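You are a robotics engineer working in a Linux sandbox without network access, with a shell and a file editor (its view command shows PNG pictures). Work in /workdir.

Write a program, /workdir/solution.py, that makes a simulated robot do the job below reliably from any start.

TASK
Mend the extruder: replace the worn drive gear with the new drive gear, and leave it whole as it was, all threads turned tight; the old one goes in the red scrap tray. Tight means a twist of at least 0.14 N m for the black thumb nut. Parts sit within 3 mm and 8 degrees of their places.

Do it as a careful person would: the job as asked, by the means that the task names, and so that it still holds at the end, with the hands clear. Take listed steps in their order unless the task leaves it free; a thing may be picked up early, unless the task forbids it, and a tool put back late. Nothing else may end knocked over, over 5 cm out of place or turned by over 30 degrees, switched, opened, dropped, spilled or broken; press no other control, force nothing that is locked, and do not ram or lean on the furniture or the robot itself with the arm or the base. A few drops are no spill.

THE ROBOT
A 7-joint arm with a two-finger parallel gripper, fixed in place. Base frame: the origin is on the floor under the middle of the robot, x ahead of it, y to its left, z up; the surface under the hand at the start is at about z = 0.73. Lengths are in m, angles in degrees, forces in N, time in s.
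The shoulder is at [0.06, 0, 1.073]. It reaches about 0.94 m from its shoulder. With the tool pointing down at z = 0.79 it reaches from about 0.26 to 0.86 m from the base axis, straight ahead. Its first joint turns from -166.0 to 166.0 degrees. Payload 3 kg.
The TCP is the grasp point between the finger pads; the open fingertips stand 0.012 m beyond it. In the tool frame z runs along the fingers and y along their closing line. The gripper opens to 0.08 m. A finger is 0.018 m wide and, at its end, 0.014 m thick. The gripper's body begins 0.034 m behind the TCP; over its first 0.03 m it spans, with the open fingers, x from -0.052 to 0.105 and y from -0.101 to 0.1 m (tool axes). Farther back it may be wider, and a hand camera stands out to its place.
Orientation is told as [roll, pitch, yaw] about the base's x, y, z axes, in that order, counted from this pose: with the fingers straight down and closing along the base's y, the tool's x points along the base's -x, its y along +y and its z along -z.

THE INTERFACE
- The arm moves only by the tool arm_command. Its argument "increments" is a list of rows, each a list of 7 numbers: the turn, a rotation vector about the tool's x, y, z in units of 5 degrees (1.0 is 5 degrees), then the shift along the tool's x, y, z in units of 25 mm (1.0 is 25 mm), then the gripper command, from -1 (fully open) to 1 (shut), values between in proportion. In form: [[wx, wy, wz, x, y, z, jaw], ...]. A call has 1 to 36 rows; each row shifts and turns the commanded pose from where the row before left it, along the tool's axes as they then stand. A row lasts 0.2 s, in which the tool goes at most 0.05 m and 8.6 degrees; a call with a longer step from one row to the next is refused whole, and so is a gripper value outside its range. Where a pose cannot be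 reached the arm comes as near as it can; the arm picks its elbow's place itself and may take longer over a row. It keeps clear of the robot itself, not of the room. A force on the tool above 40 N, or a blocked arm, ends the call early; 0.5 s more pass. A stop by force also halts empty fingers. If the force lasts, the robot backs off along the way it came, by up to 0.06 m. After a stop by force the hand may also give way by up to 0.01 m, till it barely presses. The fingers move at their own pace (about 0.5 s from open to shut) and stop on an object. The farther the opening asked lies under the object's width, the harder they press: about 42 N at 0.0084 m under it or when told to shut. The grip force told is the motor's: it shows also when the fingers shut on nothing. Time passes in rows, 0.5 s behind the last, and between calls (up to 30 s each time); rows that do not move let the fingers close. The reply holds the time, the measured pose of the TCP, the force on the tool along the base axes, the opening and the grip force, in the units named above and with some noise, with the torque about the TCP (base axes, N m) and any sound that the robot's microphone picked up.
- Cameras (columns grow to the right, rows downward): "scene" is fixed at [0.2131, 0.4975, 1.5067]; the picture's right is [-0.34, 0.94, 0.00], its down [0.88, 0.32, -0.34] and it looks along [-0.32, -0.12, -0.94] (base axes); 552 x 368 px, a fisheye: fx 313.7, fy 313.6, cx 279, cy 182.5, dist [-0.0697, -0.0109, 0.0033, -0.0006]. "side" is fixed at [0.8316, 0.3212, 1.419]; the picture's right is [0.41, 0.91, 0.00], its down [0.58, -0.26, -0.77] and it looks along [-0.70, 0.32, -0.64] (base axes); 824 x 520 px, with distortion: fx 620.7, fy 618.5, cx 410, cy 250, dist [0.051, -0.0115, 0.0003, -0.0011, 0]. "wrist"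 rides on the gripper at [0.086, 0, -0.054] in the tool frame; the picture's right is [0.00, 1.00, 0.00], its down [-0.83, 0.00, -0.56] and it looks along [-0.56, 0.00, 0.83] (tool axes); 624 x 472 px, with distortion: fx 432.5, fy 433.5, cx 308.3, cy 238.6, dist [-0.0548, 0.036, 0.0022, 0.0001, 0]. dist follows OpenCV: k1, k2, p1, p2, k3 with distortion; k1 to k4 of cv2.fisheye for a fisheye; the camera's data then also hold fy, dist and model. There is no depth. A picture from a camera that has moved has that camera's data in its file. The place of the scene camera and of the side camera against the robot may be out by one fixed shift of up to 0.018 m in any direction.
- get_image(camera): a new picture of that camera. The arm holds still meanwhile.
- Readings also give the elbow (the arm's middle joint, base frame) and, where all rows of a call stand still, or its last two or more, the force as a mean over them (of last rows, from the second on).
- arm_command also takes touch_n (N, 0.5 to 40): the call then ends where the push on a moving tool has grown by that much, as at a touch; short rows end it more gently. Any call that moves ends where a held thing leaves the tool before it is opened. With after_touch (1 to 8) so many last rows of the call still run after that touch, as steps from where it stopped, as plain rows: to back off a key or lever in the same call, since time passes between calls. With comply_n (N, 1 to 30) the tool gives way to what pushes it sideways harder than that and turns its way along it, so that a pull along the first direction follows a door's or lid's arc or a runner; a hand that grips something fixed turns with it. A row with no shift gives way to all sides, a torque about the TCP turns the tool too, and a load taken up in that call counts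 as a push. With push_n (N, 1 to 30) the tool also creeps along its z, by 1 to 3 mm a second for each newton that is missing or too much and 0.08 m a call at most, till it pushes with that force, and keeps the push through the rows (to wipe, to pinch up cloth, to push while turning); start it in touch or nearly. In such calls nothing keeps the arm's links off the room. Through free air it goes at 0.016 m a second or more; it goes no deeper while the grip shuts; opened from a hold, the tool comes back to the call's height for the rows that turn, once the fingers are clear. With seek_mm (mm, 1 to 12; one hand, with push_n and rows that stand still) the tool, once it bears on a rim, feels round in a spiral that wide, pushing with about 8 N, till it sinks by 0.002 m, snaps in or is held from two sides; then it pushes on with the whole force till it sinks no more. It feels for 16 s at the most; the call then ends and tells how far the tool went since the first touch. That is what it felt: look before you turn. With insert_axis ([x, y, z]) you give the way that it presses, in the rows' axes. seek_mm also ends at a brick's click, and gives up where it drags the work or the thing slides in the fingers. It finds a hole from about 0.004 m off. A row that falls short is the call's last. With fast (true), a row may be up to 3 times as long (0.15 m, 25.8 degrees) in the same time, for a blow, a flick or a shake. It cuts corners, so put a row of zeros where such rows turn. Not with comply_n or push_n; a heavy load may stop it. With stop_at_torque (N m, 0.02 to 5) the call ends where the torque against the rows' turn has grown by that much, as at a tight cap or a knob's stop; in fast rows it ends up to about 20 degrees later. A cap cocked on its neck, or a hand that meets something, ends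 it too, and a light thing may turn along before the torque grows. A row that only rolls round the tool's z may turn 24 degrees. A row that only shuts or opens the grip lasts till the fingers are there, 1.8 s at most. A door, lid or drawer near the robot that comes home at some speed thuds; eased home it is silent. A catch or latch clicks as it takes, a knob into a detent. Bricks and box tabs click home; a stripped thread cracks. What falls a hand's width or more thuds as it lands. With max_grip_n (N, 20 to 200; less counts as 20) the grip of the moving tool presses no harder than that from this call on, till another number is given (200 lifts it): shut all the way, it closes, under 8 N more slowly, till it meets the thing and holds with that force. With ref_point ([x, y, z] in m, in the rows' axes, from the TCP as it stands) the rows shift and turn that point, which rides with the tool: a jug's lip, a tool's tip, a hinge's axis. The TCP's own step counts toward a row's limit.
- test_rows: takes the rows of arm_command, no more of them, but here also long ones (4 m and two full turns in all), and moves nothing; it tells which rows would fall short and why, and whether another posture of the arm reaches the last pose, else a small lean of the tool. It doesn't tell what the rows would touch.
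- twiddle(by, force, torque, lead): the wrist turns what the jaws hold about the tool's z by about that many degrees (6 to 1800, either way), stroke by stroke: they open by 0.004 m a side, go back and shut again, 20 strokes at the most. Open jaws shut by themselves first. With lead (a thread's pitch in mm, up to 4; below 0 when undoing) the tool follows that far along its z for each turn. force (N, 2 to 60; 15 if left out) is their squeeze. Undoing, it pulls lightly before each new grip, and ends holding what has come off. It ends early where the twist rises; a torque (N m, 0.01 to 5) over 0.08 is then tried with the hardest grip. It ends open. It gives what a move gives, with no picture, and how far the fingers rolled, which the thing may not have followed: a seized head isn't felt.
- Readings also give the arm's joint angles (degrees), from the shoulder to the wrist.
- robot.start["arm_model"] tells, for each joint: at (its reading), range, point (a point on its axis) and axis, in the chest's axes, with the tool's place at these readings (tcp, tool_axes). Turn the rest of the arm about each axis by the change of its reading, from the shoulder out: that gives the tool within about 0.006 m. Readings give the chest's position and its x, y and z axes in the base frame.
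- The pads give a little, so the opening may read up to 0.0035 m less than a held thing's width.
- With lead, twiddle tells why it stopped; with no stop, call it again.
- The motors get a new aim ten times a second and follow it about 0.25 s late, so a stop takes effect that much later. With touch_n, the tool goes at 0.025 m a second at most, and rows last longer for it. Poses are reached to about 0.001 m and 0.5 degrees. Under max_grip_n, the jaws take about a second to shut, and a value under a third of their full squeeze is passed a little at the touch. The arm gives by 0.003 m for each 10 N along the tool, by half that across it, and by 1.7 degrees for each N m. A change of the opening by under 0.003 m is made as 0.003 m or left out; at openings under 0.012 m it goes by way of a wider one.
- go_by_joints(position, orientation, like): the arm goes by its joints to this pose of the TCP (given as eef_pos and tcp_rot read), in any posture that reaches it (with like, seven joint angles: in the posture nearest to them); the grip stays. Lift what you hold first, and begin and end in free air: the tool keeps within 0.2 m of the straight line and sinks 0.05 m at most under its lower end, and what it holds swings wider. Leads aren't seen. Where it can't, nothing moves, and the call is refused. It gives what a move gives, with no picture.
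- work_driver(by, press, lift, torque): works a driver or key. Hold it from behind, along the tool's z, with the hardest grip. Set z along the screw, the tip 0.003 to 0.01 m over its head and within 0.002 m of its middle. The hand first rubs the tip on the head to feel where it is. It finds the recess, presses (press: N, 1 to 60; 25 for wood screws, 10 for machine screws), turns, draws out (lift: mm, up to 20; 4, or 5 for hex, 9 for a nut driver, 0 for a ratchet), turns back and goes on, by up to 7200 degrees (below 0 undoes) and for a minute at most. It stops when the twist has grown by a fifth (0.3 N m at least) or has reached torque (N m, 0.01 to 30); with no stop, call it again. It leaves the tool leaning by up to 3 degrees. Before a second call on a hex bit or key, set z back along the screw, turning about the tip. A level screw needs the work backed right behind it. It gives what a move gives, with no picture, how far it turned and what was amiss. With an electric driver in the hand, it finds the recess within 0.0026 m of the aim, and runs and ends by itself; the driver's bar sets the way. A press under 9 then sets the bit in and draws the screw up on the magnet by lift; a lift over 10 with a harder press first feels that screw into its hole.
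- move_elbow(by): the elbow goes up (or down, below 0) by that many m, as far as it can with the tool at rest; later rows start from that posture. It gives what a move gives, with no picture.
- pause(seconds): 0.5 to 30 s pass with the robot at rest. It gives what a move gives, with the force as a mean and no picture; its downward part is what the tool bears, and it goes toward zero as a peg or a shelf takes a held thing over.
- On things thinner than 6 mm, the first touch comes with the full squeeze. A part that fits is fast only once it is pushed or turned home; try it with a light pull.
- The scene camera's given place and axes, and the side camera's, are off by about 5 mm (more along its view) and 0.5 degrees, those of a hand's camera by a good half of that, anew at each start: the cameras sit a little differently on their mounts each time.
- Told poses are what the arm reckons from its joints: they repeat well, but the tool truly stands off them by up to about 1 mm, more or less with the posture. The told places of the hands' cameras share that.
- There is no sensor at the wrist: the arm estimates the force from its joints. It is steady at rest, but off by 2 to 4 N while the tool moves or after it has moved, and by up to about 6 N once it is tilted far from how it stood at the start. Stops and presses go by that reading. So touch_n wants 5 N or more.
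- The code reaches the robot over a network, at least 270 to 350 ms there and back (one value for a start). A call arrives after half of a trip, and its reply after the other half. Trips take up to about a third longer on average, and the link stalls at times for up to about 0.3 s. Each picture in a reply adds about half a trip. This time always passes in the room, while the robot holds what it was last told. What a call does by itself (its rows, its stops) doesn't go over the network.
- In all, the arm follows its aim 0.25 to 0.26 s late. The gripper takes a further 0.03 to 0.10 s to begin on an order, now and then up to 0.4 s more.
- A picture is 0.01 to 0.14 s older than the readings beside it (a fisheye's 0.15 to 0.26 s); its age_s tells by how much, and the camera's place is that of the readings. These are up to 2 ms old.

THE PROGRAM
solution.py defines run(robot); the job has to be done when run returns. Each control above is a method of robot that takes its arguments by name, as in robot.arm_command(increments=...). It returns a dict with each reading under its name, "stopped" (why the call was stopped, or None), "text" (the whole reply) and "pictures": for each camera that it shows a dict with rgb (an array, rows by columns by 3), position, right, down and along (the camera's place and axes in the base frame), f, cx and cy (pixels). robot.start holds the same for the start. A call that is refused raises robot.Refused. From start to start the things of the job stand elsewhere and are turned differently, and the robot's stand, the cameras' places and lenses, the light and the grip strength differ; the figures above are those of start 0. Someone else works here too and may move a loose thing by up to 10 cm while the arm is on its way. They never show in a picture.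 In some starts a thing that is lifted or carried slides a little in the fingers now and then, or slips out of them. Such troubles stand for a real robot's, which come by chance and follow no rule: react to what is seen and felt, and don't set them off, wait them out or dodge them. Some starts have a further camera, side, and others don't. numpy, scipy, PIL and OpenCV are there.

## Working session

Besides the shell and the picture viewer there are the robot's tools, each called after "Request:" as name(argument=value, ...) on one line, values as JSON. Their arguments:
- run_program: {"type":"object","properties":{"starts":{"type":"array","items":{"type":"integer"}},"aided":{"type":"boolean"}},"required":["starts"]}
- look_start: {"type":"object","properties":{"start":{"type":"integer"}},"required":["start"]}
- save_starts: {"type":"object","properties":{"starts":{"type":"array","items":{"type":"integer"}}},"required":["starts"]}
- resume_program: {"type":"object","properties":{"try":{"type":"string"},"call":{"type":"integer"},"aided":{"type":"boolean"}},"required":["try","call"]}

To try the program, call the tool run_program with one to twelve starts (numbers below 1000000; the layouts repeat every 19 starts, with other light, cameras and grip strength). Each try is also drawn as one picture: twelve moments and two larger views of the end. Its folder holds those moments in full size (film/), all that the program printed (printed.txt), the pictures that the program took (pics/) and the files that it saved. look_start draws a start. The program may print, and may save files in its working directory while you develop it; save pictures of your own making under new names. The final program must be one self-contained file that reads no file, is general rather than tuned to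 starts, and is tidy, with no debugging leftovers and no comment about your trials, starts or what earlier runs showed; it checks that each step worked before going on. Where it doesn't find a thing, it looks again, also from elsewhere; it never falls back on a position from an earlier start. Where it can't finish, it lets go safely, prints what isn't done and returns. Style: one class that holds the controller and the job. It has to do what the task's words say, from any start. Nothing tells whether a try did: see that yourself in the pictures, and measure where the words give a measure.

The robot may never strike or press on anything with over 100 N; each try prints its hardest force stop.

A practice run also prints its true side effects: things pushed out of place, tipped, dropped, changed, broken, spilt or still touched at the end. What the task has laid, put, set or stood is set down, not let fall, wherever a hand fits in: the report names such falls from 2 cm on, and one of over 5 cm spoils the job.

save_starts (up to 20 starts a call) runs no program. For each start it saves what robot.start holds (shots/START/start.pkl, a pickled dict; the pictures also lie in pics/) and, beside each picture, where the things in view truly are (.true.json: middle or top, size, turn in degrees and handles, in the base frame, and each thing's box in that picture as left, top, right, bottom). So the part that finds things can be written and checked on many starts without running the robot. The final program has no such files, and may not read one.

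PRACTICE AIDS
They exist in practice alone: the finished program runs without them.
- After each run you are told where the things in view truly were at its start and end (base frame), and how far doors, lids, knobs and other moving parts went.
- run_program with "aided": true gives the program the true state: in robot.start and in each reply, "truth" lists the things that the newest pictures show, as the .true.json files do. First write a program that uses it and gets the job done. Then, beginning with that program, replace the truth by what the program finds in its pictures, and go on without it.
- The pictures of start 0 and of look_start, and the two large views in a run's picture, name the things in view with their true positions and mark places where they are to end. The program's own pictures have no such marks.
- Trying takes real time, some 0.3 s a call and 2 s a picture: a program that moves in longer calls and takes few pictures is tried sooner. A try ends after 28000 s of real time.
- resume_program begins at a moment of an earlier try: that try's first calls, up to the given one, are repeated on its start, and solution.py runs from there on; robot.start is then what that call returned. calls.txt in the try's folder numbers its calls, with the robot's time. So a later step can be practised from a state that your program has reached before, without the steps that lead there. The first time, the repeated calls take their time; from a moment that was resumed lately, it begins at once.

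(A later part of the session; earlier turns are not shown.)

```bash
cd /workdir && sed -n 1,420p src/d_job.py
```

```text
# ---------------------------------------------------------------- the robot

SHOULDER = np.array([0.06, 0., 1.073])
BENCH = 0.73
TIP = np.array([0.0095, 0., 0.012])
KNOB_TOUCH = 0.1075
PITCHES = (0, 10, -10, 20, -20, -25, 30, 40, 48)
HOVER = 0.05
CELL, CELLS = 0.005, 221
SURE = 0.45
LEAD = 0.0008
THREAD = 0.0048
STROKE = 240


def tool_axes(yaw, pitch=0.):
    """With no pitch the fingers point down; more pitch raises the camera's side."""
    return turn(yaw, pitch) @ DOWN


def azimuth(point):
    return heading(point - SHOULDER)


def roll_near(yaw, point):
    """The same yaw, counted so that it lies nearest the middle of the last joint's range."""
    middle = azimuth(point) + 45
    return middle + wrap(yaw - middle)


def pose(point, yaw, pitch=0., **more):
    return SimpleNamespace(p=np.array(point, float), yaw=roll_near(yaw, point), pitch=pitch, R=tool_axes(yaw, pitch), **more)


def backed_off(place, by=HOVER):
    return pose(place.p - by * place.R[:, 2], place.yaw, place.pitch)


def wrist(place):
    flange = place.p - 0.207 * place.R[:, 2]
    out = np.cross(place.R[:, 2], np.cross(flange - SHOULDER, place.R[:, 2]))
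    return flange - 0.088 * out / np.linalg.norm(out)


def reachable(place):
    return (distance(wrist(place), SHOULDER) < 0.712 and wrist(place)[2] > BENCH + 0.09
            and distance(place.p[:2], 0) > 0.33 and abs(place.yaw - azimuth(place.p) - 45) < 140)


def hand_boxes(opening):
    """The fingers, the gripper and its camera as x, y and z ranges in the tool frame."""
    half = opening / 2
    return [[-0.0105, 0.0105, -half - 0.016, half + 0.016, -0.008, 0.012],
            [-0.0105, 0.0105, -half - 0.027, half + 0.027, -0.034, -0.008],
            [-0.024, 0.024, -0.103, 0.103, -0.045, -0.034], [-0.032, 0.032, -0.103, 0.103, -0.3, -0.045],
            [-0.053, -0.02, -0.035, 0.035, -0.3, -0.044], [0.02, 0.062, -0.016, 0.016, -0.3, -0.076],
            [0.062, 0.077, -0.016, 0.016, -0.3, -0.069], [0.077, 0.113, -0.016, 0.016, -0.3, -0.048]]


def clearance(points, place, boxes):
    """The room between the hand at a pose and the nearest of the points, up to 0.05 m."""
    boxes = np.array(boxes)
    local = (points - place.p) @ place.R
    local = local[(np.abs(local[:, :2]) < 0.165).all(1) & (local[:, 2] < 0.08)]
    gaps = np.maximum(boxes[None, :, 0::2] - local[:, None], local[:, None] - boxes[None, :, 1::2])
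    room = distance(np.maximum(gaps, 0), 0) + np.minimum(gaps.max(2), 0)
    return min(room.min(initial=0.05), distance(points, wrist(place)).min(initial=1) - 0.075)


def roomiest(places, points, boxes, enough):
    """The first pose within reach that has enough room, or else the one with the most."""
    best = None
    for place in filter(reachable, places):
        place.room = clearance(points, place, boxes)
        if place.room >= enough:
            return place
        if best is None or place.room > best.room + 0.0005:
            best = place
    return best


def tip_depth(pitch):
    return TIP[2] * np.cos(np.radians(pitch)) + TIP[0] * abs(np.sin(np.radians(pitch)))


def grip_pose(thing, yaw, pitch=0.):
    """The pose that has a thing's waist between the pads and the fingertips just off its support."""
    towards = tool_axes(yaw, pitch) @ (TIP * [-np.clip(pitch / 35, -0.7, 0.7), 0, 1])
    rise = max(0.004, underside(thing) + 0.0015 + tip_depth(pitch) - waist(thing)[2])
    return pose(waist(thing) + towards * rise / towards[2], yaw, pitch)


def setting_pitch(thing, held_tilt):
    """The pitch that sets a held thing down as nearly upright as can be, and the tilt that it is left with."""
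    for rest in sorted({sign * lean for lean in thing.tilts for sign in (1, -1)}, key=abs):
        pitch = np.clip(wrap(rest - held_tilt), min(PITCHES), max(PITCHES))
        if abs(wrap(held_tilt + pitch - rest)) < 20:
            return pitch, rest
    return 0., held_tilt


class ExtruderRepair:
    """Moves the arm, keeps track of the things on the bench and does the job."""

    def __init__(self, robot):
        self.robot = robot
        self.reading = robot.start
        self.aim = self.p, self.R
        self.opening = 0.08
        self.camera = (np.array(robot.start['pictures']['wrist']['position']) - self.p) @ self.R
        self.fix = np.zeros(6)
        self.frame = SimpleNamespace(shape=FRAME, R=np.eye(3), t=np.zeros(3))
        self.bare = np.zeros((CELLS, CELLS), bool)
        self.bench = self.bare.copy()
        self.cells = None
        self.surroundings = np.zeros((0, 3))
        self.knob = make_thing('feed knob', 'knob', 'yellow', 'on', (0, 78))
        self.nuts = [make_thing(name + ' thumb nut', 'nut', 'black', 'on', (x, 76))
                     for name, x in (('first', -STUD_X), ('second', STUD_X))]
        self.cover = make_thing('cover', 'cover', 'white', 'on', (0, 67))
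        self.worn = make_thing('worn gear', 'gear', 'dull', 'on', (0, 47))
        self.new = make_thing('new gear', 'gear', 'brass', 'lost', (0, 47))
        self.tray = make_thing('scrap tray', 'tray', 'red', 'lost')
        self.things = [self.tray, self.knob, *self.nuts, self.cover, self.worn, self.new]
        self.held = None

    # ------------------------------------------------------------ readings and motion

    @property
    def p(self):
        return np.array(self.reading['eef_pos'], float)

    @property
    def R(self):
        return Rotation.from_euler('xyz', self.reading['tcp_rot'], degrees=True).as_matrix() @ DOWN

    @property
    def here(self):
        """The tool's pose, with its yaw counted along the last joint's travel."""
        place = pose(self.p, bearing(self.R), np.degrees(np.arcsin(self.R[2, 0])))
        rough = azimuth(self.p) - self.reading['joint angles'][6]
        place.yaw = rough + wrap(place.yaw - rough)
        return place

    def send(self, steps, **options):
        """Runs steps (a turn in degrees and a shift in m, tool axes); tells whether all were done."""
        p, R = self.aim
        for first in range(0, len(steps), 36):
            part = np.array(steps[first:first + 36], float)
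            for step in part:
                p, R = p + R @ step[3:], R @ Rotation.from_rotvec(step[:3], degrees=True).as_matrix()
            rows = np.c_[part[:, :3] / 5, part[:, 3:] / 0.025, np.full(len(part), 1 - self.opening / 0.04)]
            self.reading = self.robot.arm_command(increments=rows.tolist(), **options)
            if self.reading['stopped'] or distance(self.p, p) > 0.006 or Rotation.from_matrix(R.T @ self.R).magnitude() > 0.05:
                self.aim = self.p, self.R
                return False
        self.aim = p, R
        return True

    def move(self, goal, step=0.04, **options):
        """Goes straight to a pose; tells whether it got there."""
        start, (p, R) = self.here, self.aim
        count = int(max(distance(goal.p, p) / step, np.hypot(goal.yaw - start.yaw, goal.pitch - start.pitch) / 7)) + 1
        steps = []
        for share in np.arange(1, count + 1) / count:
            axes = tool_axes(start.yaw + share * (goal.yaw - start.yaw), start.pitch + share * (goal.pitch - start.pitch))
            steps.append([*Rotation.from_matrix(R.T @ axes).as_rotvec(degrees=True), *(goal.p - p) @ R / count])
            R = axes
        if not self.send(steps, **options):
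            return False
        # The joints stick a little, so the truth lies between what was asked and what is read.
        self.aim = (goal.p + self.p) / 2, Rotation.from_matrix([R, self.R]).mean().as_matrix()
        return True

    def shift(self, by, step=0.025, **options):
        goal = self.here
        goal.p = self.aim[0] + by
        return self.move(goal, step, **options)

    def rise_to(self, z, step=0.025):
        return self.shift(UP * (z - self.aim[0][2]), step)

    def settle(self, goal):
        for _ in range(3):
            if not self.move(goal, 0.012):
                return False
            if distance(self.p, goal.p) < 0.0005:
                break
        return True

    def touch_down(self, z):
        """Goes down till something bears or the tool is at z, and tells the height reached."""
        for _ in range(3):
            before = self.p[2]
            self.shift(UP * (z - self.aim[0][2]), 0.002, touch_n=6)
            if self.p[2] < z + 0.004 or before - self.p[2] < 0.001:
                break
        return self.p[2]

    def jaws(self, opening, **options):
        self.opening = opening
        self.send([np.zeros(6)], **options)

    def roll(self, angle, **options):
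        return self.send([[0, 0, angle / 10, 0, 0, 0]] * 10, **options)

    def travel(self, goal):
        """Goes up, across at the lowest clear height, and down; tells whether it got there."""
        start, points, boxes = self.here, self.obstacles(), self.boxes()
        for z in np.arange(max(start.p[2], goal.p[2]), max(start.p[2], goal.p[2], BENCH + 0.26) + 0.001, 0.015):
            way = (pose([*(start.p + s * (goal.p - start.p))[:2], z], start.yaw + s * (goal.yaw - start.yaw),
                        start.pitch + s * (goal.pitch - start.pitch)) for s in np.linspace(0, 1, 25))
            if all(clearance(points, place, boxes) > 0.004 for place in way):
                break
        if z > start.p[2] + 0.002 and not self.rise_to(z):
            return False
        if not self.move(pose([*goal.p[:2], z], goal.yaw, goal.pitch)):
            return False
        return z < goal.p[2] + 0.002 or self.move(goal, 0.025)

    # ------------------------------------------------------------ what stands where

    def at(self, x, y, z):
        return self.frame.t + self.frame.R @ [x, y, z]

    def yaw(self, against_extruder):
        return bearing(self.frame.R) + against_extruder

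    def seated(self, part, above=0.):
        return posed(part, self.frame.R, self.at(*part.seat) + UP * above)

    def assemble(self):
        """Puts the parts that are on the extruder where its pose has them; gives all its bodies."""
        parts = [part for part in self.things if part.state == 'on']
        for part in parts:
            part.R, part.t = self.frame.R, self.at(*part.seat)
        return [self.frame] + parts

    def others(self, thing=None):
        """All bodies but one whose places are known."""
        if self.held:
            self.held.R, self.held.t = self.R @ self.held.grip.R, self.p + self.R @ self.held.grip.t
        return [self.frame] + [other for other in self.things if other is not thing and other.state != 'lost']

    def obstacles(self, but=None):
        bodies = [self.frame, SimpleNamespace(shape=FITTINGS, R=self.frame.R, t=self.frame.t)]
        clouds = [thing.cloud @ thing.R.T + thing.t for thing in self.things if thing is not but and thing is not self.held]
        return np.vstack([self.surroundings, *map(surface, bodies), *clouds])

    def boxes(self):
        """The hand and what it holds, allowing for that having slid down."""
        if not self.held:
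            return hand_boxes(self.opening)
        load = self.held.cloud @ self.held.grip.R.T + self.held.grip.t
        return hand_boxes(self.held.width) + [np.c_[load.min(0), load.max(0) + 0.005 * UP].ravel()]

    def support(self, point, bodies):
        """The place on the bench or on one of the bodies that lies under a point."""
        top, bottom = (np.array([[*point[:2], self.frame.t[2] + z]]) for z in (0.1, 0))
        return (top + (bottom - top) * min(free_share(top, bottom, body, 0)[0] for body in bodies))[0]

    def in_tray(self, point):
        return self.tray.state != 'lost' and (np.abs((point - self.tray.t) @ self.tray.R) < (0.048, 0.038, 0.024)).all()

    def floor(self, point):
        """The place on the bench or in the tray that lies under a point."""
        place = np.array([*point[:2], self.frame.t[2]])
        return place + UP * TRAY[-1].high * self.in_tray(place)

    def chart(self, view):
        """Adds the bare bench in a view to the map; what lies beyond it counts as rising steeply."""
        pixels = project(view, self.cells)
        inside = framed(view, pixels) & ((self.cells - view.eye) @ view.R[:, 2] > 0.05)
        seen = np.zeros_like(self.bare)
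        seen[inside] = bare(view)[tuple(np.round(pixels[inside]).astype(int).T[::-1])]
        if self.bare.any() and (seen & self.bare).sum() < 0.1 * seen.sum():
            return
        self.bare |= seen
        covered = self.bare.copy()
        for body in self.others():
            index = np.round((surface(body) - self.cells[0, 0])[:, :2] / CELL).astype(np.int32).clip(0, CELLS - 1)
            covered |= cv2.fillConvexPoly(np.zeros(covered.shape, np.uint8), cv2.convexHull(index[:, ::-1].copy()), 1) > 0
        brush = cv2.getStructuringElement(cv2.MORPH_ELLIPSE, (9, 9))
        self.bench = ndimage.binary_fill_holes(cv2.morphologyEx(covered.astype(np.uint8), cv2.MORPH_CLOSE, brush))
        beyond = ndimage.distance_transform_edt(~self.bench)[::2, ::2] * CELL
        raised = self.cells[::2, ::2] + UP * np.minimum(0.01 + 1.45 * beyond, 0.27)[..., None]
        self.surroundings = raised[(beyond > 0) & (beyond < 0.19)]

    def on_bench(self, points):
        index = np.round((points - self.cells[0, 0])[..., :2] / CELL).astype(int).clip(0, CELLS - 1)
        return self.bench[index[..., 0], index[..., 1]]

    # ------------------------------------------------------------ looking

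    def picture(self):
        return make_view(self.robot.get_image(camera='wrist')['pictures']['wrist'], self.fix)

    def look(self, closely=None):
        """Takes a picture and brings the places of the loose things up to date."""
        view = self.picture()
        for thing in self.things:
            if thing.state == 'loose':
                self.track(view, thing, thing is closely)
        for thing in self.things:
            if thing.state == 'lost':
                self.discover(view, thing)
        return view

    def track(self, view, thing, closely):
        """Refits a thing that is in sight, if looking closely in all ways that it may lie, or finds it gone."""
        others = self.others(thing)
        if edges(view, [thing], others).share < (0.5 if closely else 0.8):
            return
        found = posed(thing, thing.R, thing.t)
        score = fit(view, found, others, sliding(thing), 8)
        if closely:
            rival = identify(view, thing, others, np.r_[waist(thing)[:2], underside(thing)], 30)
            if rival[0] > score + 0.02:
                score, found = rival
        if score > SURE - 0.07:
            thing.R, thing.t = found.R, found.t
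        else:
            thing.state = 'lost'

    def strange(self, view):
        """The pixels on the bench that show something and that no known thing accounts for."""
        known = [posed(body, body.R, body.t) for body in self.others()]
        for body in known:
            body.shape = TRAY[:-1] if body.shape is TRAY else body.shape + FITTINGS * (body.shape is FRAME)
        pixels = np.stack(np.meshgrid(*map(np.arange, view.soft.shape[1::-1])), -1)
        marked = cv2.morphologyEx(busy(view).astype(np.uint8), cv2.MORPH_CLOSE, np.ones((7, 7))) > 0
        marked &= ~silhouette(view, known, 4) & self.on_bench(unproject(view, pixels, self.frame.t[2]))
        return ndimage.binary_opening(marked, iterations=2)

    def discover(self, view, thing):
        """Looks for a lost thing all over the bench in a view."""
        others = self.others(thing)
        marks = hues(view.soft)['red'] & ~silhouette(view, others, 3) if thing is self.tray else self.strange(view)
        best = SURE, None
        for pixel, size, area in blobs(marks, 60):
            place = self.floor(unproject(view, pixel, self.frame.t[2] + 0.01))
            scale = view.focus[0] / distance(place, view.eye)
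            if area > 0.3 * np.ptp(thing.cloud, axis=0)[:2].prod() * scale ** 2:
                score, found = identify(view, thing, others, place, int(min(size + 8, 90)))
                if score > best[0]:
                    best = score, found
        if best[1] is not None:
            found = rested(thing, best[1].R, self.floor(waist(best[1])))
            thing.R, thing.t, thing.state = found.R, found.t, 'loose'

    def discover_on_extruder(self, view, part):
        """Looks for a lost part lying on top of the extruder."""
        others = self.others(part)
        beds = [body for body in others if body is self.frame or body is self.cover and body.state == 'on']
        best = SURE + 0.08, None
        for x in np.arange(-0.039, 0.04, 0.013):
            for y in (-0.014, 0, 0.018):
                place = self.support(self.at(x, y, 0), beds)
                score, found = identify(view, part, others, place, int(0.008 * view.focus[0] / distance(place, view.eye)))
                if score > best[0] and abs(self.support(waist(found), beds)[2] - place[2]) < 0.012:
                    best = score, found
        if best[1] is not None:
            part.R, part.t, part.state = best[1].R, best[1].t, 'loose'

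    def check_stud(self, part):
        """Looks at a part's stud or shaft: how high above its seat the part is on it, or None."""
        self.view_from(self.at(part.seat[0], 0, 0.14), self.yaw(90))
        view, others = self.picture(), self.others(part)
        heights = np.arange(0, STUD_TOP - part.seat[2] + 0.001, 0.001)
        found = self.seated(part, max(heights, key=lambda z: match(view, edges(view, [self.seated(part, z)], others), 2)[1]))
        lean = 0 if part.round else 0.02
        if fit(view, found, others, (0.0003, 0.0003, 0.003, lean, lean, lean), 2) < SURE:
            part.state = 'lost'
            return None
        part.R, part.t, part.state = found.R, found.t, 'on'
        return found.t[2] - self.at(*part.seat)[2]

    def view_from(self, point, yaw):
        """Brings the empty or laden hand as near to an upright pose as reach and room allow."""
        inward = turn(azimuth(point) + 180)[:, 0]
        places = [pose(point + inward * back, yaw + swing) for back in np.arange(0, 0.3, 0.03) for swing in (0, 20, -20, 45, -45)]
        place = roomiest(places, self.obstacles(), self.boxes(), 0.01)
        if place and place.room > 0:
            self.travel(place)

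    def sight(self, thing, place):
        """How much of a thing the camera would see from a pose."""
        view = SimpleNamespace(eye=place.p + place.R @ self.camera)
        return unhidden(view, thing.cloud[::5] @ thing.R.T + thing.t, self.others(thing)).mean()

    def inspect(self, thing):
        """Looks at a thing from where nothing hides it."""
        places = [pose([*waist(thing)[:2], self.frame.t[2] + z], self.yaw(90 + swing))
                  for z in (0.08, 0.13, 0.18) for swing in sorted(range(-180, 180, 20), key=abs)]
        sights = [self.sight(thing, place) for place in places]
        place = roomiest([p for p, seen in zip(places, sights) if seen > 0.85 * max(sights)], self.obstacles(), self.boxes(), 0.01)
        if place and place.room > 0:
            self.travel(place)
        self.look(closely=thing)

    def tour(self):
        """Points and yaws from which to see all round the extruder, the nearest first."""
        return [(self.at(x, y, z), self.yaw(yaw)) for x, y, z, yaw in (
            (0, -0.04, 0.21, 90), (0, 0, 0.19, 0), (0, 0, 0.19, 180), (0, -0.17, 0.25, 90), (0, 0, 0.15, 245),
            (0.18, -0.06, 0.24, 90), (-0.18, -0.06, 0.24, 90), (0.15, -0.22, 0.25, 90), (-0.15, -0.22, 0.25, 90),
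            (0.12, 0.03, 0.2, 30), (-0.12, 0.03, 0.2, 150), (0.3, -0.1, 0.25, 90), (-0.3, -0.1, 0.25, 90))]

    def search(self, thing):
        """Looks for a lost thing: where it last was, on its stud, round about, and on the extruder."""
        last = waist(thing)
        near_extruder = distance(last[:2], self.frame.t[:2]) < 0.07 and thing is not self.tray
        if near_extruder and self.check_stud(thing) is not None:
            return
        stops = [(np.r_[last[:2], self.frame.t[2] + 0.18], azimuth(last))] * bool(thing.t.any()) + self.tour()
        for number, (point, yaw) in enumerate(stops):
            self.view_from(point, yaw)
            view = self.look()
            self.chart(view)
            if thing.state == 'lost':
```

```bash
cd /workdir && sed -n 420,900p src/d_job.py; cat dev/devtail.py dev/build.py
```

```text
            if thing.state == 'lost':
                self.discover(view, thing)
            for yaw in (90, 160, 20) if near_extruder and number == 5 else ():
                if thing.state == 'lost':
                    self.view_from(self.at(0, 0, 0.14), self.yaw(yaw))
                    self.discover_on_extruder(self.picture(), thing)
            if thing.state != 'lost':
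                return
        raise RuntimeError(f'the {thing.name} is nowhere to be seen')

    # ------------------------------------------------------------ finding the extruder

    def spot_extruder(self, view):
        """Tries the extruder's shape on every yellow patch of the knob's size."""
        best = SURE, None, None
        for pixel, _, area in blobs(ndimage.binary_opening(hues(view.soft)['yellow'], iterations=2), 40):
            knob = unproject(view, pixel, BENCH + STUD_TOP)
            if not 0.011 < np.sqrt(area) * distance(knob, view.eye) / view.focus[0] < 0.04:
                continue
            self.frame.t, scores = knob - UP * STUD_TOP, {}
            for yaw in range(0, 360, 6):
                self.frame.R = turn(yaw)
                found = edges(view, self.assemble(), step=6)
                scores[yaw] = match(view, found, 7)[1] * (found.share > 0.55)
            self.frame.R = turn(max(scores, key=scores.get))
            score = refine([view], self.assemble(), [], (0.02, 0.02, 0, 0, 0, 0.2), 7)
            if score > best[0] and max(scores.values()) > 0:
                best = score, self.frame.R, self.frame.t
        if best[1] is not None:
            self.frame.R, self.frame.t = best[1:]
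        return best[1] is not None

    def find_extruder(self):
        """Sweeps the bench with the camera and confirms what it finds from in front."""
        start, height = azimuth(self.p), self.p[2]
        for radius, z in ((0.45, height), (0.52, BENCH + 0.3)):
            for swing in (0, -30, 30, -60, 60, -90, 90):
                around = np.clip(start + swing, -150, 150)
                post = pose([*(SHOULDER + radius * turn(around)[:, 0])[:2], z], around, -8)
                self.sweep_to(post)
                first = self.picture()
                if not self.spot_extruder(first):
                    continue
                front = self.at(0, -0.15, 0.27)
                self.sweep_to(pose([*(SHOULDER + 0.45 * turn(azimuth(front))[:, 0])[:2], front[2]], self.yaw(90)))
                self.move(pose(front, self.yaw(90)))
                second = self.picture()
                if refine([second], self.assemble(), [], (0.02, 0.02, 0, 0, 0, 0.2), 25) > SURE:
                    return [first, second]
        raise RuntimeError('the extruder is nowhere to be seen')

    def sweep_to(self, goal):
        """Goes to a pose along an arc round the robot."""
        start = self.here
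        a, b = azimuth(start.p), azimuth(goal.p)
        for s in np.linspace(0, 1, int(abs(b - a) / 35) + 2)[1:]:
            radius = (1 - s) * distance(start.p[:2], SHOULDER[:2]) + s * distance(goal.p[:2], SHOULDER[:2])
            point = [*(SHOULDER + radius * turn(a + s * (b - a))[:, 0])[:2], start.p[2] + s * (goal.p[2] - start.p[2])]
            self.move(pose(point, start.yaw + s * (goal.yaw - start.yaw), goal.pitch))

    def feel_knob(self):
        """The tool's height with the shut fingertips on the knob."""
        self.jaws(0.)
        self.travel(pose(self.at(0, 0, KNOB_TOUCH + 0.02), self.yaw(180)))
        return self.touch_down(self.at(0, 0, KNOB_TOUCH - 0.014)[2])

    def survey(self):
        """Measures the extruder's pose along with the camera's seat, maps the bench and finds the loose things."""
        views = self.find_extruder()
        steps = (np.arange(CELLS) - CELLS // 2) * CELL
        self.cells = self.frame.t + np.stack(np.meshgrid(steps, steps, [0], indexing='ij'), -1)[:, :, 0]
        self.move(pose(self.at(0, -0.03, 0.22), self.yaw(90)))
        views.append(self.picture())
        for swing, z in ((0, 0.15), (-70, 0.155), (80, 0.155), (160, 0.16)):
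            self.move(pose(self.at(0, 0, z), azimuth(self.frame.t) + swing))
            views.append(self.picture())
        if refine(views[2:], self.assemble(), [], (0.02, 0.02, 0.003, 0, 0, 0.2), 30, self.fix) < SURE:
            raise RuntimeError('the extruder does not look as it should')
        self.frame.t[2] = self.cells[..., 2] = self.feel_knob() - KNOB_TOUCH
        self.shift(UP * 0.02)
        refine(views[2:], self.assemble(), [], (0.02, 0.02, 0, 0, 0, 0.2), 10, self.fix)
        for view in views:
            remount(view, self.fix)
        for thing in (None, self.tray, self.new):
            for view in [views[1], views[0], *views[2:]]:
                if thing is None:
                    self.chart(view)
                elif thing.state == 'lost':
                    self.discover(view, thing)
            self.chart(views[1])
        for thing in (self.tray, self.new):
            if thing.state == 'lost':
                self.search(thing)

    # ------------------------------------------------------------ taking and setting down

    def holds(self):
        """Whether the part is still in the jaws; if it is not, it counts as lost."""
        if self.held and abs(self.reading['gripper_width'] - self.held.width) > 0.004:
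            part = self.held
            self.others()
            self.held, part.state = None, 'lost'
            self.jaws(min(self.reading['gripper_width'], part.width) + 0.011)
            self.move(backed_off(self.here, 0.03), 0.01)
        return self.held is not None

    def grasp(self, part, grip):
        """Comes in along the fingers from nearby and shuts them on a part."""
        if not self.settle(backed_off(grip, 0.024)):
            return False
        if not self.move(grip, 0.005, touch_n=8) and not self.move(grip, 0.002, touch_n=8) and distance(self.p, grip.p) > 0.003:
            self.move(backed_off(grip), 0.01)
            return False
        self.jaws(0.)
        offset = (part.t - self.p) @ self.R
        offset[1] -= (waist(part) - self.p) @ self.R[:, 1]
        part.grip = SimpleNamespace(R=self.R.T @ part.R, t=offset, tilt=wrap(tilt(part, grip.yaw) - grip.pitch))
        self.held, part.state = part, 'held'
        return self.holds()

    def release(self, state):
        """Opens the jaws and draws back; gives the part."""
        part = self.held
        self.others()
        self.jaws(part.width + 0.011)
        self.held, part.state = None, state
        self.move(backed_off(self.here), 0.01)
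        return part

    def take_off(self, part):
        """Takes a part off its stud or shaft."""
        self.jaws(part.width + 0.011)
        grip = grip_pose(part, azimuth(part.t) - 70 if part.kind == 'nut' else self.yaw(part.across))
        above = pose([*grip.p[:2], self.at(0, 0, 0.125)[2]], grip.yaw)
        if not (self.travel(above) and self.grasp(part, grip)):
            self.holds()
            self.check_stud(part)
            return False
        if part.kind == 'nut' and not self.unscrew(part):
            return False
        clear = grip.p[2] - underside(part) + self.at(0, 0, STUD_TOP + 0.012)[2]
        if not self.rise_to(clear, 0.004) and self.holds():
            self.release('on')
            self.check_stud(part)
        return self.holds()

    def plan_grip(self, part):
        """The roomiest way to take a loose part, favouring those that leave it nearest upright."""
        upright = part.round and abs(part.R[2, 2]) > 0.99
        liked = self.yaw(90) if upright else bearing(part.R) + part.across
        plans = []
        for yaw in liked + np.arange(0, 360, 10 if upright else 180):
            for pitch in PITCHES:
                then, rest = setting_pitch(part, wrap(tilt(part, yaw) - pitch))
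                cost = (abs(rest) + 0.3 * abs(then)) * (part is not self.worn) + 0.4 * abs(pitch) + 0.02 * abs(wrap(yaw - liked))
                plans.append((cost, grip_pose(part, yaw, pitch)))
        points = self.obstacles(but=part)
        points = points[points[:, 2] > underside(part) + 0.001]
        places = [place for _, place in sorted(plans, key=lambda plan: plan[0]) if reachable(backed_off(place))]
        for gap, enough in ((0.014, 0.005), (0.007, 0.001)):
            grip = roomiest(places, points, hand_boxes(part.width + gap), enough)
            if grip and grip.room >= enough:
                break
        if not grip or grip.room < -0.004:
            raise RuntimeError(f'the hand cannot get at the {part.name}')
        return grip, part.width + gap

    def pick_up(self, part):
        """Takes a loose part, after a last look at it."""
        grip, opening = self.plan_grip(part)
        self.jaws(opening)
        before = posed(part, part.R, part.t)
        if self.sight(part, backed_off(grip)) < 0.7:
            self.inspect(part)
        if part.state != 'loose' or not self.travel(backed_off(grip)):
            return False
        self.look(closely=part)
        turned = Rotation.from_matrix(before.R.T @ part.R).magnitude()
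        if part.state != 'loose' or distance(waist(before), waist(part)) > 0.004 or turned > 0.15:
            return False
        if not self.grasp(part, grip_pose(part, grip.yaw + wrap(bearing(part.R) - bearing(before.R)), grip.pitch)):
            return False
        self.move(backed_off(grip), 0.012)
        return self.holds()

    def putting_pose(self, place, yaw, pitch):
        """The pose at which the held part, or else a fingertip, touches a surface at this place."""
        part, R = self.held, tool_axes(yaw, pitch)
        carried = posed(part, R @ part.grip.R, R @ part.grip.t)
        return pose(place - np.r_[waist(carried)[:2], min(underside(carried), -tip_depth(pitch))], yaw, pitch)

    def put(self, goal, rest):
        """Sets the held part down by touch from above a pose and sees how it lies."""
        self.shift(goal.p + UP * 0.012 - self.aim[0])
        if not self.holds() or distance(self.p[:2], goal.p[:2]) > 0.004:
            return
        self.touch_down(goal.p[2] - 0.003)
        if self.holds():
            part = self.release('loose')
            lying = rested(part, turn(goal.yaw, rest) if rest else turn(bearing(part.R)), self.floor(waist(part)))
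            part.R, part.t = lying.R, lying.t
            self.look(closely=part)

    def park(self):
        """Sets the held part down on a free spot of the bench, as upright as the wrist allows."""
        part, shunned = self.held, []
        pitch, rest = setting_pitch(part, part.grip.tilt)
        pitch *= abs(pitch) > 3
        room = 0.1 if rest else 0.045 + part.cloud[:, 0].max()
        for _ in range(4):
            points = self.obstacles()
            low = np.vstack([points[points[:, 2] < BENCH + 0.06], *shunned])
            spots = [self.at(x, y, 0) for x in np.arange(-0.24, 0.25, 0.02) for y in np.arange(-0.26, -0.05, 0.02)]
            spots = [spot for spot in spots if self.on_bench(spot)]
            spots.sort(key=lambda spot: distance(spot, self.frame.t) - 10 * min(distance(low[:, :2], spot[:2]).min(), room))
            liked = [azimuth(self.frame.t) + 90] if rest or abs(pitch) > 25 else self.yaw(np.array([90, 120, 60, 150, 30]))
            goal = roomiest((self.putting_pose(spot, yaw, pitch) for spot in spots[:150] for yaw in liked),
                            points, hand_boxes(part.width + 0.014), 0.012)
            if not goal or goal.room < 0.002:
                break
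            arrived = self.travel(pose(goal.p + UP * HOVER, goal.yaw, pitch))
            if not self.holds():
                return
            view = self.look()
            marks = unproject(view, np.argwhere(self.strange(view))[:, ::-1], self.frame.t[2])
            if arrived and (distance(marks[:, :2], goal.p[:2]) < 0.025).sum() < 300 and \
                    clearance(self.obstacles(), goal, hand_boxes(part.width + 0.014)) > 0.002:
                self.put(goal, rest)
            if not self.held:
                return
            shunned.append(goal.p[None])
        raise RuntimeError(f'there is no free spot for the {part.name}')

    def scrap(self):
        """Sets the held gear down in the tray."""
        for _ in range(5):
            if self.tray.state == 'lost':
                self.search(self.tray)
                if not self.holds():
                    return
            spots = [self.tray.t + self.tray.R @ [x, y, TRAY[-1].high] for x in (0, 0.015, -0.015, 0.03, -0.03) for y in (0, 0.015, -0.015)]
            yaws = self.yaw(90 + np.array(sorted(range(-180, 180, 15), key=abs)))
            points = self.obstacles()
            goal = roomiest((self.putting_pose(spot, yaw, pitch) for pitch in PITCHES[:5] for spot in spots for yaw in yaws),
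                            points[points[:, 2] > self.frame.t[2] + 0.006], hand_boxes(self.worn.width + 0.011), 0.006)
            if not goal or goal.room < 0:
                break
            before = posed(self.tray, self.tray.R, self.tray.t)
            for height in (0.11, HOVER):
                arrived = self.travel(pose(goal.p + UP * height, goal.yaw, goal.pitch))
                if not self.holds():
                    return
                self.look()
                if self.tray.state == 'lost' or distance(before.t, self.tray.t) > 0.004:
                    break
            else:
                if arrived:
                    self.put(goal, 90 * round(self.worn.grip.tilt / 90))
                if not self.held:
                    return
        raise RuntimeError('the hand cannot get into the scrap tray')

    # ------------------------------------------------------------ fitting

    def comes_free(self):
        """Pulls lightly; a nut that is off its thread follows."""
        before = self.p[2]
        self.send([[0, 0, 0, 0, 0, -0.001]] * 4)
        if self.p[2] - before > 0.0022:
            return True
        self.send([[0, 0, 0, 0, 0, 0.002]] * 2)
        return False

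    def regrip(self, nut, grip, angle):
        """Opens, rolls back and takes the nut again."""
        self.jaws(nut.width + 0.012)
        self.roll(-angle)
        self.move(grip)
        self.jaws(0.)
        return self.holds()

    def unscrew(self, nut):
        """Turns the held nut till it is off its thread."""
        grip = grip_pose(nut, self.here.yaw)
        left = self.at(*nut.seat)[2] + THREAD - nut.t[2]
        for _ in range(16):
            self.roll(-STROKE)
            left -= LEAD * STROKE / 360
            if left < 0.0003 and self.comes_free():
                return self.holds()
            grip.p[2] += LEAD * STROKE / 360 * (left > 0)
            if not self.regrip(nut, grip, -STROKE):
                return False
        self.release('on')
        raise RuntimeError(f'the {nut.name} does not come off')

    def screw(self, nut):
        """Starts the held nut on its thread and turns it down till the pads slip on it."""
        self.roll(STROKE)
        if self.comes_free() or not self.holds():
            return False
        tight = grip_pose(self.seated(nut), self.here.yaw + STROKE)
        grip, left = pose(tight.p, tight.yaw), THREAD
        for _ in range(int(THREAD / LEAD * 360 / STROKE) + 1):
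            left = max(left - LEAD * STROKE / 360, 0)
            grip.p = tight.p + UP * left
            if not self.regrip(nut, grip, STROKE):
                return False
            self.roll(STROKE, max_grip_n=45)
        self.jaws(0., max_grip_n=200)
        return True

    def mount(self):
        """Puts the held part on its stud or shaft, or sets it down to be taken better; tells whether it is home."""
        part = self.held
        if abs(part.grip.tilt) > 3 or not part.from_bench:
            self.park()
            return False
        yaw = self.yaw(part.across)
        if part.kind == 'nut':
            yaw = azimuth(self.at(*part.seat)) + 170
        R = tool_axes(yaw)
        home = pose(self.at(*part.seat) - R @ part.grip.t, yaw)
        rests = home.p[2] + (THREAD if part.kind == 'nut' else 0)
        above = pose(home.p + UP * (STUD_TOP + 0.012 - part.seat[2]), yaw)
        if not (self.travel(above) and self.settle(above)):
            if self.holds():
                self.park()
            return False
        self.touch_down(rests - 0.002)
        if self.holds() and (self.p[2] > rests + 0.0015 or part is self.knob):
            self.send([np.zeros(6)] * 3, push_n=28 if part is self.knob else 6, seek_mm=4)
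            self.aim = self.p, self.R
        if not self.holds():
            return False
        if self.p[2] > rests + 0.0075 or part.kind == 'nut' and not self.screw(part):
            if self.holds() and self.rise_to(above.p[2], 0.005) and self.holds():
                self.park()
            return False
        self.release('on')
        return self.is_home(part)

    def is_home(self, part):
        """Checks by eye that a part is down on its seat; the knob is felt as well, and pressed if it stands high."""
        height = self.check_stud(part)
        if part is self.knob and height is not None:
            for _ in range(2):
                height = self.feel_knob() - self.at(0, 0, KNOB_TOUCH)[2]
                if height < 0.001:
                    break
                self.send([np.zeros(6)] * 15, push_n=30)
                self.aim = self.p, self.R
                self.shift(UP * 0.02)
            self.rise_to(self.at(0, 0, 0.135)[2])
        return height is not None and height < 0.002

    # ------------------------------------------------------------ the job

    def take(self, part):
        """Gets a part into the jaws from wherever it is; tells whether that worked."""
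        if part.state == 'lost':
            self.search(part)
        part.from_bench = part.state == 'loose'
        return self.pick_up(part) if part.from_bench else self.take_off(part)

    def remove(self, part):
        for _ in range(8):
            if self.take(part):
                self.park()
            if part.state == 'lost':
                self.search(part)
            if part.state == 'loose' and underside(part) < self.frame.t[2] + 0.01:
                return
        raise RuntimeError(f'the {part.name} could not be taken off')

    def discard(self, part):
        for _ in range(8):
            if self.take(part):
                self.scrap()
            if part.state == 'lost':
                self.search(part)
            if part.state == 'loose' and self.in_tray(waist(part)):
                return
        raise RuntimeError(f'the {part.name} could not be put in the tray')

    def install(self, part):
        for _ in range(16):
            if self.take(part) and self.mount():
                return
        raise RuntimeError(f'the {part.name} could not be put on')

    def withdraw(self):
        """Leaves nothing in the hand and the hand clear of the work."""
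        if self.held and self.holds():
            try:
                self.park()
            except RuntimeError:
                self.touch_down(self.frame.t[2])
                self.release('loose')
        self.rise_to(max(self.p[2], BENCH + 0.2))
        if self.cells is not None:
            self.view_from(self.at(0, -0.1, 0.24), self.yaw(90))

    def run(self):
        outer = [self.knob, *self.nuts, self.cover]
        steps = [('find the extruder, the new gear and the tray', self.survey, ())]
        steps += [(f'take off the {part.name}', self.remove, (part,)) for part in outer]
        steps += [('put the worn gear in the scrap tray', self.discard, (self.worn,))]
        steps += [(f'put on the {part.name}', self.install, (part,)) for part in (self.new, self.cover, *self.nuts, self.knob)]
        try:
            while steps:
                steps[0][1](*steps[0][2])
                steps.pop(0)
            print('The extruder is mended and the worn gear is in the scrap tray.')
        except (RuntimeError, self.robot.Refused) as trouble:
            print(f'Stopped, as {trouble}. Not done: ' + '; '.join(step[0] for step in steps) + '.')
        self.withdraw()


def run(robot):
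    ExtruderRepair(robot).run()

# ================================================================ DEV HARNESS
import pickle, traceback, time, functools
TRUE = {'feed knob': 'feed knob', 'first thumb nut': 'black thumb nut', 'second thumb nut': 'black thumb nut', 'cover': 'extruder cover',
        'worn gear': 'worn drive gear', 'new gear': 'new drive gear', 'scrap tray': 'red scrap tray'}
LOG = open('log.txt', 'w')
def brief(x):
    if isinstance(x, SimpleNamespace):
        if hasattr(x, 'name'): return x.name
        if hasattr(x, 'yaw'): return 'pose(%s y%.0f p%.0f%s)' % (np.round(x.p, 4).tolist(), x.yaw, x.pitch, ' room %.4f' % x.room if hasattr(x, 'room') else '')
        return 'view'
    if isinstance(x, (tuple, list)): return '(' + ', '.join(map(brief, x)) + ')'
    if isinstance(x, (float, np.floating)): return '%.4f' % x
    if isinstance(x, np.ndarray): return str(np.round(x, 3).tolist())
    return str(x)
class Proxy:
    def __init__(s, robot): s.r = robot; s.start = robot.start; s.Refused = robot.Refused; s.job = None; s.calls = 0; s.truth = robot.start.get('truth')
    def __getattr__(s, name):
        def call(**k):
            r = getattr(s.r, name)(**k); s.calls += 1; s.last = r
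            if r.get('truth'): s.truth = r['truth']
            heard = [x[:110] for x in r['text'].split('\n') if 'heard' in x or 'reach' in x]
            if heard or r.get('stopped') and 'touch_n' not in k: s.job.log('   ~', heard, (r.get('stopped') or '')[:150], r['eef_pos'], 'F', r['ft_force'], 'w', r['gripper_width'])
            return r
        return call
class Dev(ExtruderRepair):
    depth = 0; n = 0; stack = []
    def log(s, *a):
        print('%6.1f #%d' % (s.reading['time'], s.robot.calls), ' ' * s.depth + ' '.join(map(str, a)), file=LOG, flush=True)
    def note(s, *a):
        s.log(*a); print('%.0f' % s.reading['time'], *a)
    def true_of(s, th):
        c = surface(th).mean(0); o = [o for o in (s.robot.truth or []) if o['name'] == TRUE[th.name] and 'centre' in o]
        return min(o, key=lambda o: distance(o['centre'], c)) if o else None
    def tell(s, th):
        cl = th.cloud; c = th.t + th.R @ ((cl.min(0) + cl.max(0)) / 2); o = s.true_of(th)
        t = '%s %s %s tilt %.0f yaw %.0f' % (th.name, th.state, np.round(c, 4).tolist(), np.degrees(np.arccos(np.clip(th.R[2, 2], -1, 1))), wrap(bearing(th.R)))
        return t + (' | true err %s tilt %s yaw %s' % (np.round((c - o['centre']) * 1000, 1).tolist(), o['tilt'], o['yaw']) if o else '')
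    def picture(s):
        r = s.robot.get_image(camera='wrist'); pic = r['pictures']['wrist']; s.others()
        state = {k: v for k, v in vars(s).items() if k not in ('robot', 'reading', 'cells', 'surroundings', 'bare', 'bench')}
        state.update(bench=np.packbits(s.bench), origin=None if s.cells is None else s.cells[0, 0].copy())
        tag = '-'.join(s.stack[-3:])
        pickle.dump(dict(tag=tag, pic=pic, p=s.p, R=s.R, truth=r.get('truth'), state=state), open('v%03d_%s.pkl' % (s.n, tag), 'wb'))
        s.log('picture', s.n); s.n += 1
        return make_view(pic, s.fix)
    def track(s, view, th, closely):
        was = s.tell(th); super().track(view, th, closely)
        if closely or th.state == 'lost': s.log('track', s.tell(th))
        if th.state == 'lost': s.note('GONE', th.name)
    def discover(s, view, th):
        super().discover(view, th)
        if th.state != 'lost': s.log('found', s.tell(th))
    def holds(s):
        h = s.held; w = s.reading['gripper_width']; r = super().holds()
        if h and not r: s.note('LOST FROM JAWS', h.name, w, s.stack[-1])
        return r
def traced(name):
    f = getattr(Dev, name)
    def g(s, *a, **k):
        s.log('>', name, *map(brief, a)); s.depth += 1; s.stack.append(name)
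        try: r = f(s, *a, **k)
        finally: s.depth -= 1; s.stack.pop()
        th = [x for x in a if isinstance(x, SimpleNamespace) and hasattr(x, 'name')]
        if r is not None or name in ('search',): s.log('<', name, brief(r), s.tell(th[0]) if th and name in ('search', 'check_stud', 'grasp') else '')
        return r
    setattr(Dev, name, g)
#HOOKS
for _n in 'survey find_extruder feel_knob remove discard install take_off pick_up plan_grip grasp park put scrap mount screw unscrew comes_free touch_down check_stud search inspect discover_on_extruder withdraw'.split(): traced(_n)
def run(robot):
    proxy = Proxy(robot); job = proxy.job = Dev(proxy); t0 = time.process_time()
    try: job.run()
    except Exception: print(traceback.format_exc()[-1500:])
    print('time %.0f calls %d pictures %d cpu %.0f' % (job.reading['time'], proxy.calls, job.n, time.process_time() - t0))
import sys,glob
s=''.join(open(f).read() for f in sorted(glob.glob('/workdir/src/[a-d]_*.py')))
if len(sys.argv)>1 and sys.argv[1]!='final':
    t=open('/workdir/dev/devtail.py').read()
    t=t.replace('#HOOKS',''.join(open('/workdir/dev/'+h+'.py').read() for h in sys.argv[2:]))
    s+=t
compile(s,'solution.py','exec'); open('/workdir/solution.py','w').write(s); print(len(s.split('\n')),'lines')
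```

Request:
run_program(starts=[0], aided=true)

```text
start 0: the program ran to its end; ended at 101 s after 56 calls; force stops 0; side effects: none; picture: runs/015_start0/film.png
truly, at the start (base frame, m): new drive gear middle [0.188, 0.586, 0.739], turned -101.0 degrees; extruder cover middle [0.284, 0.69, 0.801], turned -11.0 degrees; black thumb nut middle [0.245, 0.697, 0.813], turned -11.0 degrees; black thumb nut middle [0.322, 0.682, 0.813], turned -11.0 degrees; feed knob middle [0.284, 0.69, 0.817], turned -11.0 degrees; worn drive gear middle [0.284, 0.69, 0.786], turned -11.0 degrees; red scrap tray top [0.474, 0.673, 0.734], turned -11.0 degrees
truly, at the end (base frame, m): new drive gear middle [0.188, 0.586, 0.739], turned -101.0 degrees; extruder cover middle [0.284, 0.69, 0.801], turned -11.0 degrees; black thumb nut middle [0.245, 0.697, 0.813], turned -11.0 degrees; black thumb nut middle [0.322, 0.682, 0.813], turned -11.0 degrees; feed knob middle [0.295, 0.545, 0.739], turned -101.0 degrees; worn drive gear middle [0.284, 0.69, 0.786], turned -11.0 degrees; red scrap tray top [0.474, 0.673, 0.734], turned -11.0 degrees; red scrap tray middle [0.474, 0.673, 0.742], turned -11.0 degrees; extruder leaflet middle [0.265, 0.937, 0.863], turned -9.0 degrees; blue fuse middle [-0.083, 0.714, 0.749], turned -11.0 degrees
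Stopped, as there is no free spot for the feed knob. Not done: take off the feed knob; take off the first thumb nut; take off the second thumb nut; take off the cover; put the worn gear in the scrap tray; put on the new gear; put on the cover; put on the first thumb nut; put on the second thumb nut; put on the feed knob.
time 101 calls 56 pictures 16 cpu 6
```

```bash
cd /workdir && ls runs/015_start0 runs/015_start0/* | head -70; cat runs/015_start0/log.txt; cat dev/data.py dev/show.py
```

```text
runs/015_start0/calls.txt
runs/015_start0/film.png
runs/015_start0/log.txt
runs/015_start0/printed.txt
runs/015_start0/solution.py
runs/015_start0/v000_survey-find_extruder.pkl
runs/015_start0/v001_survey-find_extruder.pkl
runs/015_start0/v002_survey-find_extruder.pkl
runs/015_start0/v003_survey.pkl
runs/015_start0/v004_survey.pkl
runs/015_start0/v005_survey.pkl
runs/015_start0/v006_survey.pkl
runs/015_start0/v007_survey.pkl
runs/015_start0/v008_remove-park.pkl
runs/015_start0/v009_remove-park.pkl
runs/015_start0/v010_remove-park.pkl
runs/015_start0/v011_remove-park.pkl
runs/015_start0/v012_withdraw-park.pkl
runs/015_start0/v013_withdraw-park.pkl
runs/015_start0/v014_withdraw-park.pkl
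runs/015_start0/v015_withdraw-park.pkl

runs/015_start0:
calls.txt
film
film.png
log.txt
pics
printed.txt
solution.py
v000_survey-find_extruder.pkl
v001_survey-find_extruder.pkl
v002_survey-find_extruder.pkl
v003_survey.pkl
v004_survey.pkl
v005_survey.pkl
v006_survey.pkl
v007_survey.pkl
v008_remove-park.pkl
v009_remove-park.pkl
v010_remove-park.pkl
v011_remove-park.pkl
v012_withdraw-park.pkl
v013_withdraw-park.pkl
v014_withdraw-park.pkl
v015_withdraw-park.pkl

runs/015_start0/film:
00_0s.png
01_8s.png
02_20s.png
03_26s.png
04_41s.png
05_46s.png
06_57s.png
07_62s.png
08_74s.png
09_80s.png
10_96s.png
11_101s.png

runs/015_start0/pics:
000_scene.json
000_scene.png
000_side.json
000_side.png
000_wrist.json
000_wrist.png
002_wrist.json
002_wrist.png
   0.0 #0 > survey
   0.0 #0  > find_extruder
   4.0 #2   picture 0
   7.6 #4   picture 1
  12.4 #7   picture 2
  12.4 #7  < find_extruder (view, view) 
  14.7 #9  picture 3
  16.8 #11  picture 4
  20.4 #13  picture 5
  26.5 #15  picture 6
  30.4 #17  picture 7
  30.4 #17  > feel_knob
  37.1 #20   > touch_down 0.8227
  42.4 #22   < touch_down 0.8371 
  42.4 #22  < feel_knob 0.8371 
  43.7 #23  found scrap tray loose [0.4726, 0.6713, 0.7416] tilt 0 yaw 169 | true err [-1.4, -1.7, -0.4] tilt 0 yaw -11.0
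  43.7 #23  found new gear loose [0.1887, 0.5859, 0.7389] tilt 0 yaw 0 | true err [0.7, -0.1, -0.1] tilt 0 yaw -101.0
  43.7 #23 > remove feed knob
  43.7 #23  > take_off feed knob
  48.5 #26   > grasp feed knob pose([0.2836, 0.6892, 0.8211] y169 p0)
  55.0 #31   < grasp True feed knob held [0.2836, 0.6892, 0.8158] tilt 0 yaw -11 | true err [-0.4, -0.8, -1.2] tilt 0 yaw -11.0
  55.0 #32      ~ ['heard: pop']  [0.2835, 0.689, 0.8423] F [-0.6, 0.0, -1.7] w 0.0231
  57.1 #32  < take_off True 
  57.1 #32  > park
  62.3 #35   picture 8
  65.2 #37   picture 9
  68.6 #39   picture 10
  71.2 #41   picture 11
  71.2 #41 > withdraw
  71.2 #41  > park
  73.4 #43   picture 12
  76.0 #45   picture 13
  79.7 #47   picture 14
  83.3 #49   picture 15
  83.3 #49  > touch_down 0.7296
  92.0 #51  < touch_down 0.7428 
import pickle,glob,numpy as np,cv2,os,time
for _f in sorted(glob.glob('/workdir/src/[a-c]_*.py')): exec(compile(open(_f).read(),_f,'exec'))
NS=SimpleNamespace
NAME = dict(knob='feed knob', nut='black thumb nut', cover='extruder cover', worn='worn drive gear', new='new drive gear', tray='red scrap tray')
def load(f):
    d=pickle.load(open(f,'rb')); d['f']=f; return d
def runs(pat='01[34]_*'): return [r for r in sorted(glob.glob('/workdir/runs/'+pat)) if len(glob.glob(r+'/v*.pkl'))>6]
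def shots(run,*tags): return [f for f in sorted(glob.glob(run+'/v*.pkl')) if any(os.path.basename(f)[5:].startswith(t) for t in tags)]
def things(d,name): return [o for o in d['truth'] if o['name']==NAME.get(name,name) and 'centre' in o]
def ext_truth(run):
    for f in shots(run,'over','scan'):
        d=load(f); c=things(d,'extruder cover'); n=things(d,'black thumb nut')
        if c and len(n)==2: return np.array([*np.mean([o['centre'][:2] for o in c+n],0),0.73]),c[0]['yaw']
def draw(v,uvs,sc=2,crop=None,gamma=0.8,text=None,r=16):
    m=(cv2.resize((v.rgb[...,::-1]/255.)**gamma,None,fx=sc,fy=sc,interpolation=cv2.INTER_CUBIC).clip(0,1)*255).astype(np.uint8).copy()
    for uv,col in uvs:
        for p in uv: cv2.circle(m,(int((p[0]+.5)*sc*16-8),int((p[1]+.5)*sc*16-8)),r,col,-1,cv2.LINE_AA,4)
    if crop is not None:
        x,y,w,h=[int(k*sc) for k in crop]; m=np.pad(m,((1200,1200),(1200,1200),(0,0)))[y+1200:y+1200+h,x+1200:x+1200+w].copy()
    if text: cv2.putText(m,text,(4,14),0,0.45,(0,255,255),1)
    return m
def closeup(v,bodies,size=0.022,px=240,text=None,others=(),c=None):
    b=bodies[0]; c=surface(b).mean(0) if c is None else c; uv=project(v,c); s=433*size/distance(c,v.eye)
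    return cv2.resize(draw(v,[(edges(v,bodies,others).pixels,(0,255,0))],px/2/s,(uv[0]-s,uv[1]-s,2*s,2*s),text=text,r=12),(px,px))
def mont(ims,cols,out='/workdir/dev/a.png'):
    h=max(m.shape[0] for m in ims); w=max(m.shape[1] for m in ims)
    W=np.zeros((h*((len(ims)+cols-1)//cols),w*cols,3),np.uint8)
    for i,m in enumerate(ims): W[i//cols*h:i//cols*h+m.shape[0],i%cols*w:i%cols*w+m.shape[1]]=m
    cv2.imwrite(out,W)
def assembled(o,R,on=('cover','nut0','nut1','knob')):
    seat=dict(cover=(COVER,0,67),nut0=(NUT,-STUD_X,76),nut1=(NUT,STUD_X,76),knob=(KNOB,0,78),gear=(GEAR,0,47))
    return [NS(shape=FRAME,R=R,t=np.array(o))]+[NS(shape=seat[k][0],R=R,t=o+R@[seat[k][1]/1e3,0,seat[k][2]/1e3]) for k in on]
def calib(run):
    o,yaw=ext_truth(run); fix=np.zeros(6); bs=assembled(o,turn(yaw))
    refine([make_view(load(f)['pic'],fix) for f in shots(run,'cal','over')[1:]],bs,[],(.02,.02,0,0,0,.2),30,fix)
    return bs[0],fix
import sys,pickle,cv2,numpy as np
out=sys.argv[1]; cols=int(sys.argv[2]); sc=float(sys.argv[3])
ims=[]
for f in sys.argv[4:]:
    d=pickle.load(open(f,'rb')); m=d['pic']['rgb'][...,::-1].copy()
    m=cv2.resize(m,None,fx=sc,fy=sc,interpolation=cv2.INTER_CUBIC if sc>1 else cv2.INTER_AREA)
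    cv2.putText(m,'/'.join(f.split('/')[-2:])[4:-4],(4,14),0,0.45,(0,255,0),1); ims.append(m)
h=max(m.shape[0] for m in ims); w=max(m.shape[1] for m in ims)
W=np.zeros((h*((len(ims)+cols-1)//cols),w*cols,3),np.uint8)
for i,m in enumerate(ims): W[i//cols*h:i//cols*h+m.shape[0],i%cols*w:i%cols*w+m.shape[1]]=m
cv2.imwrite(out,W)
```

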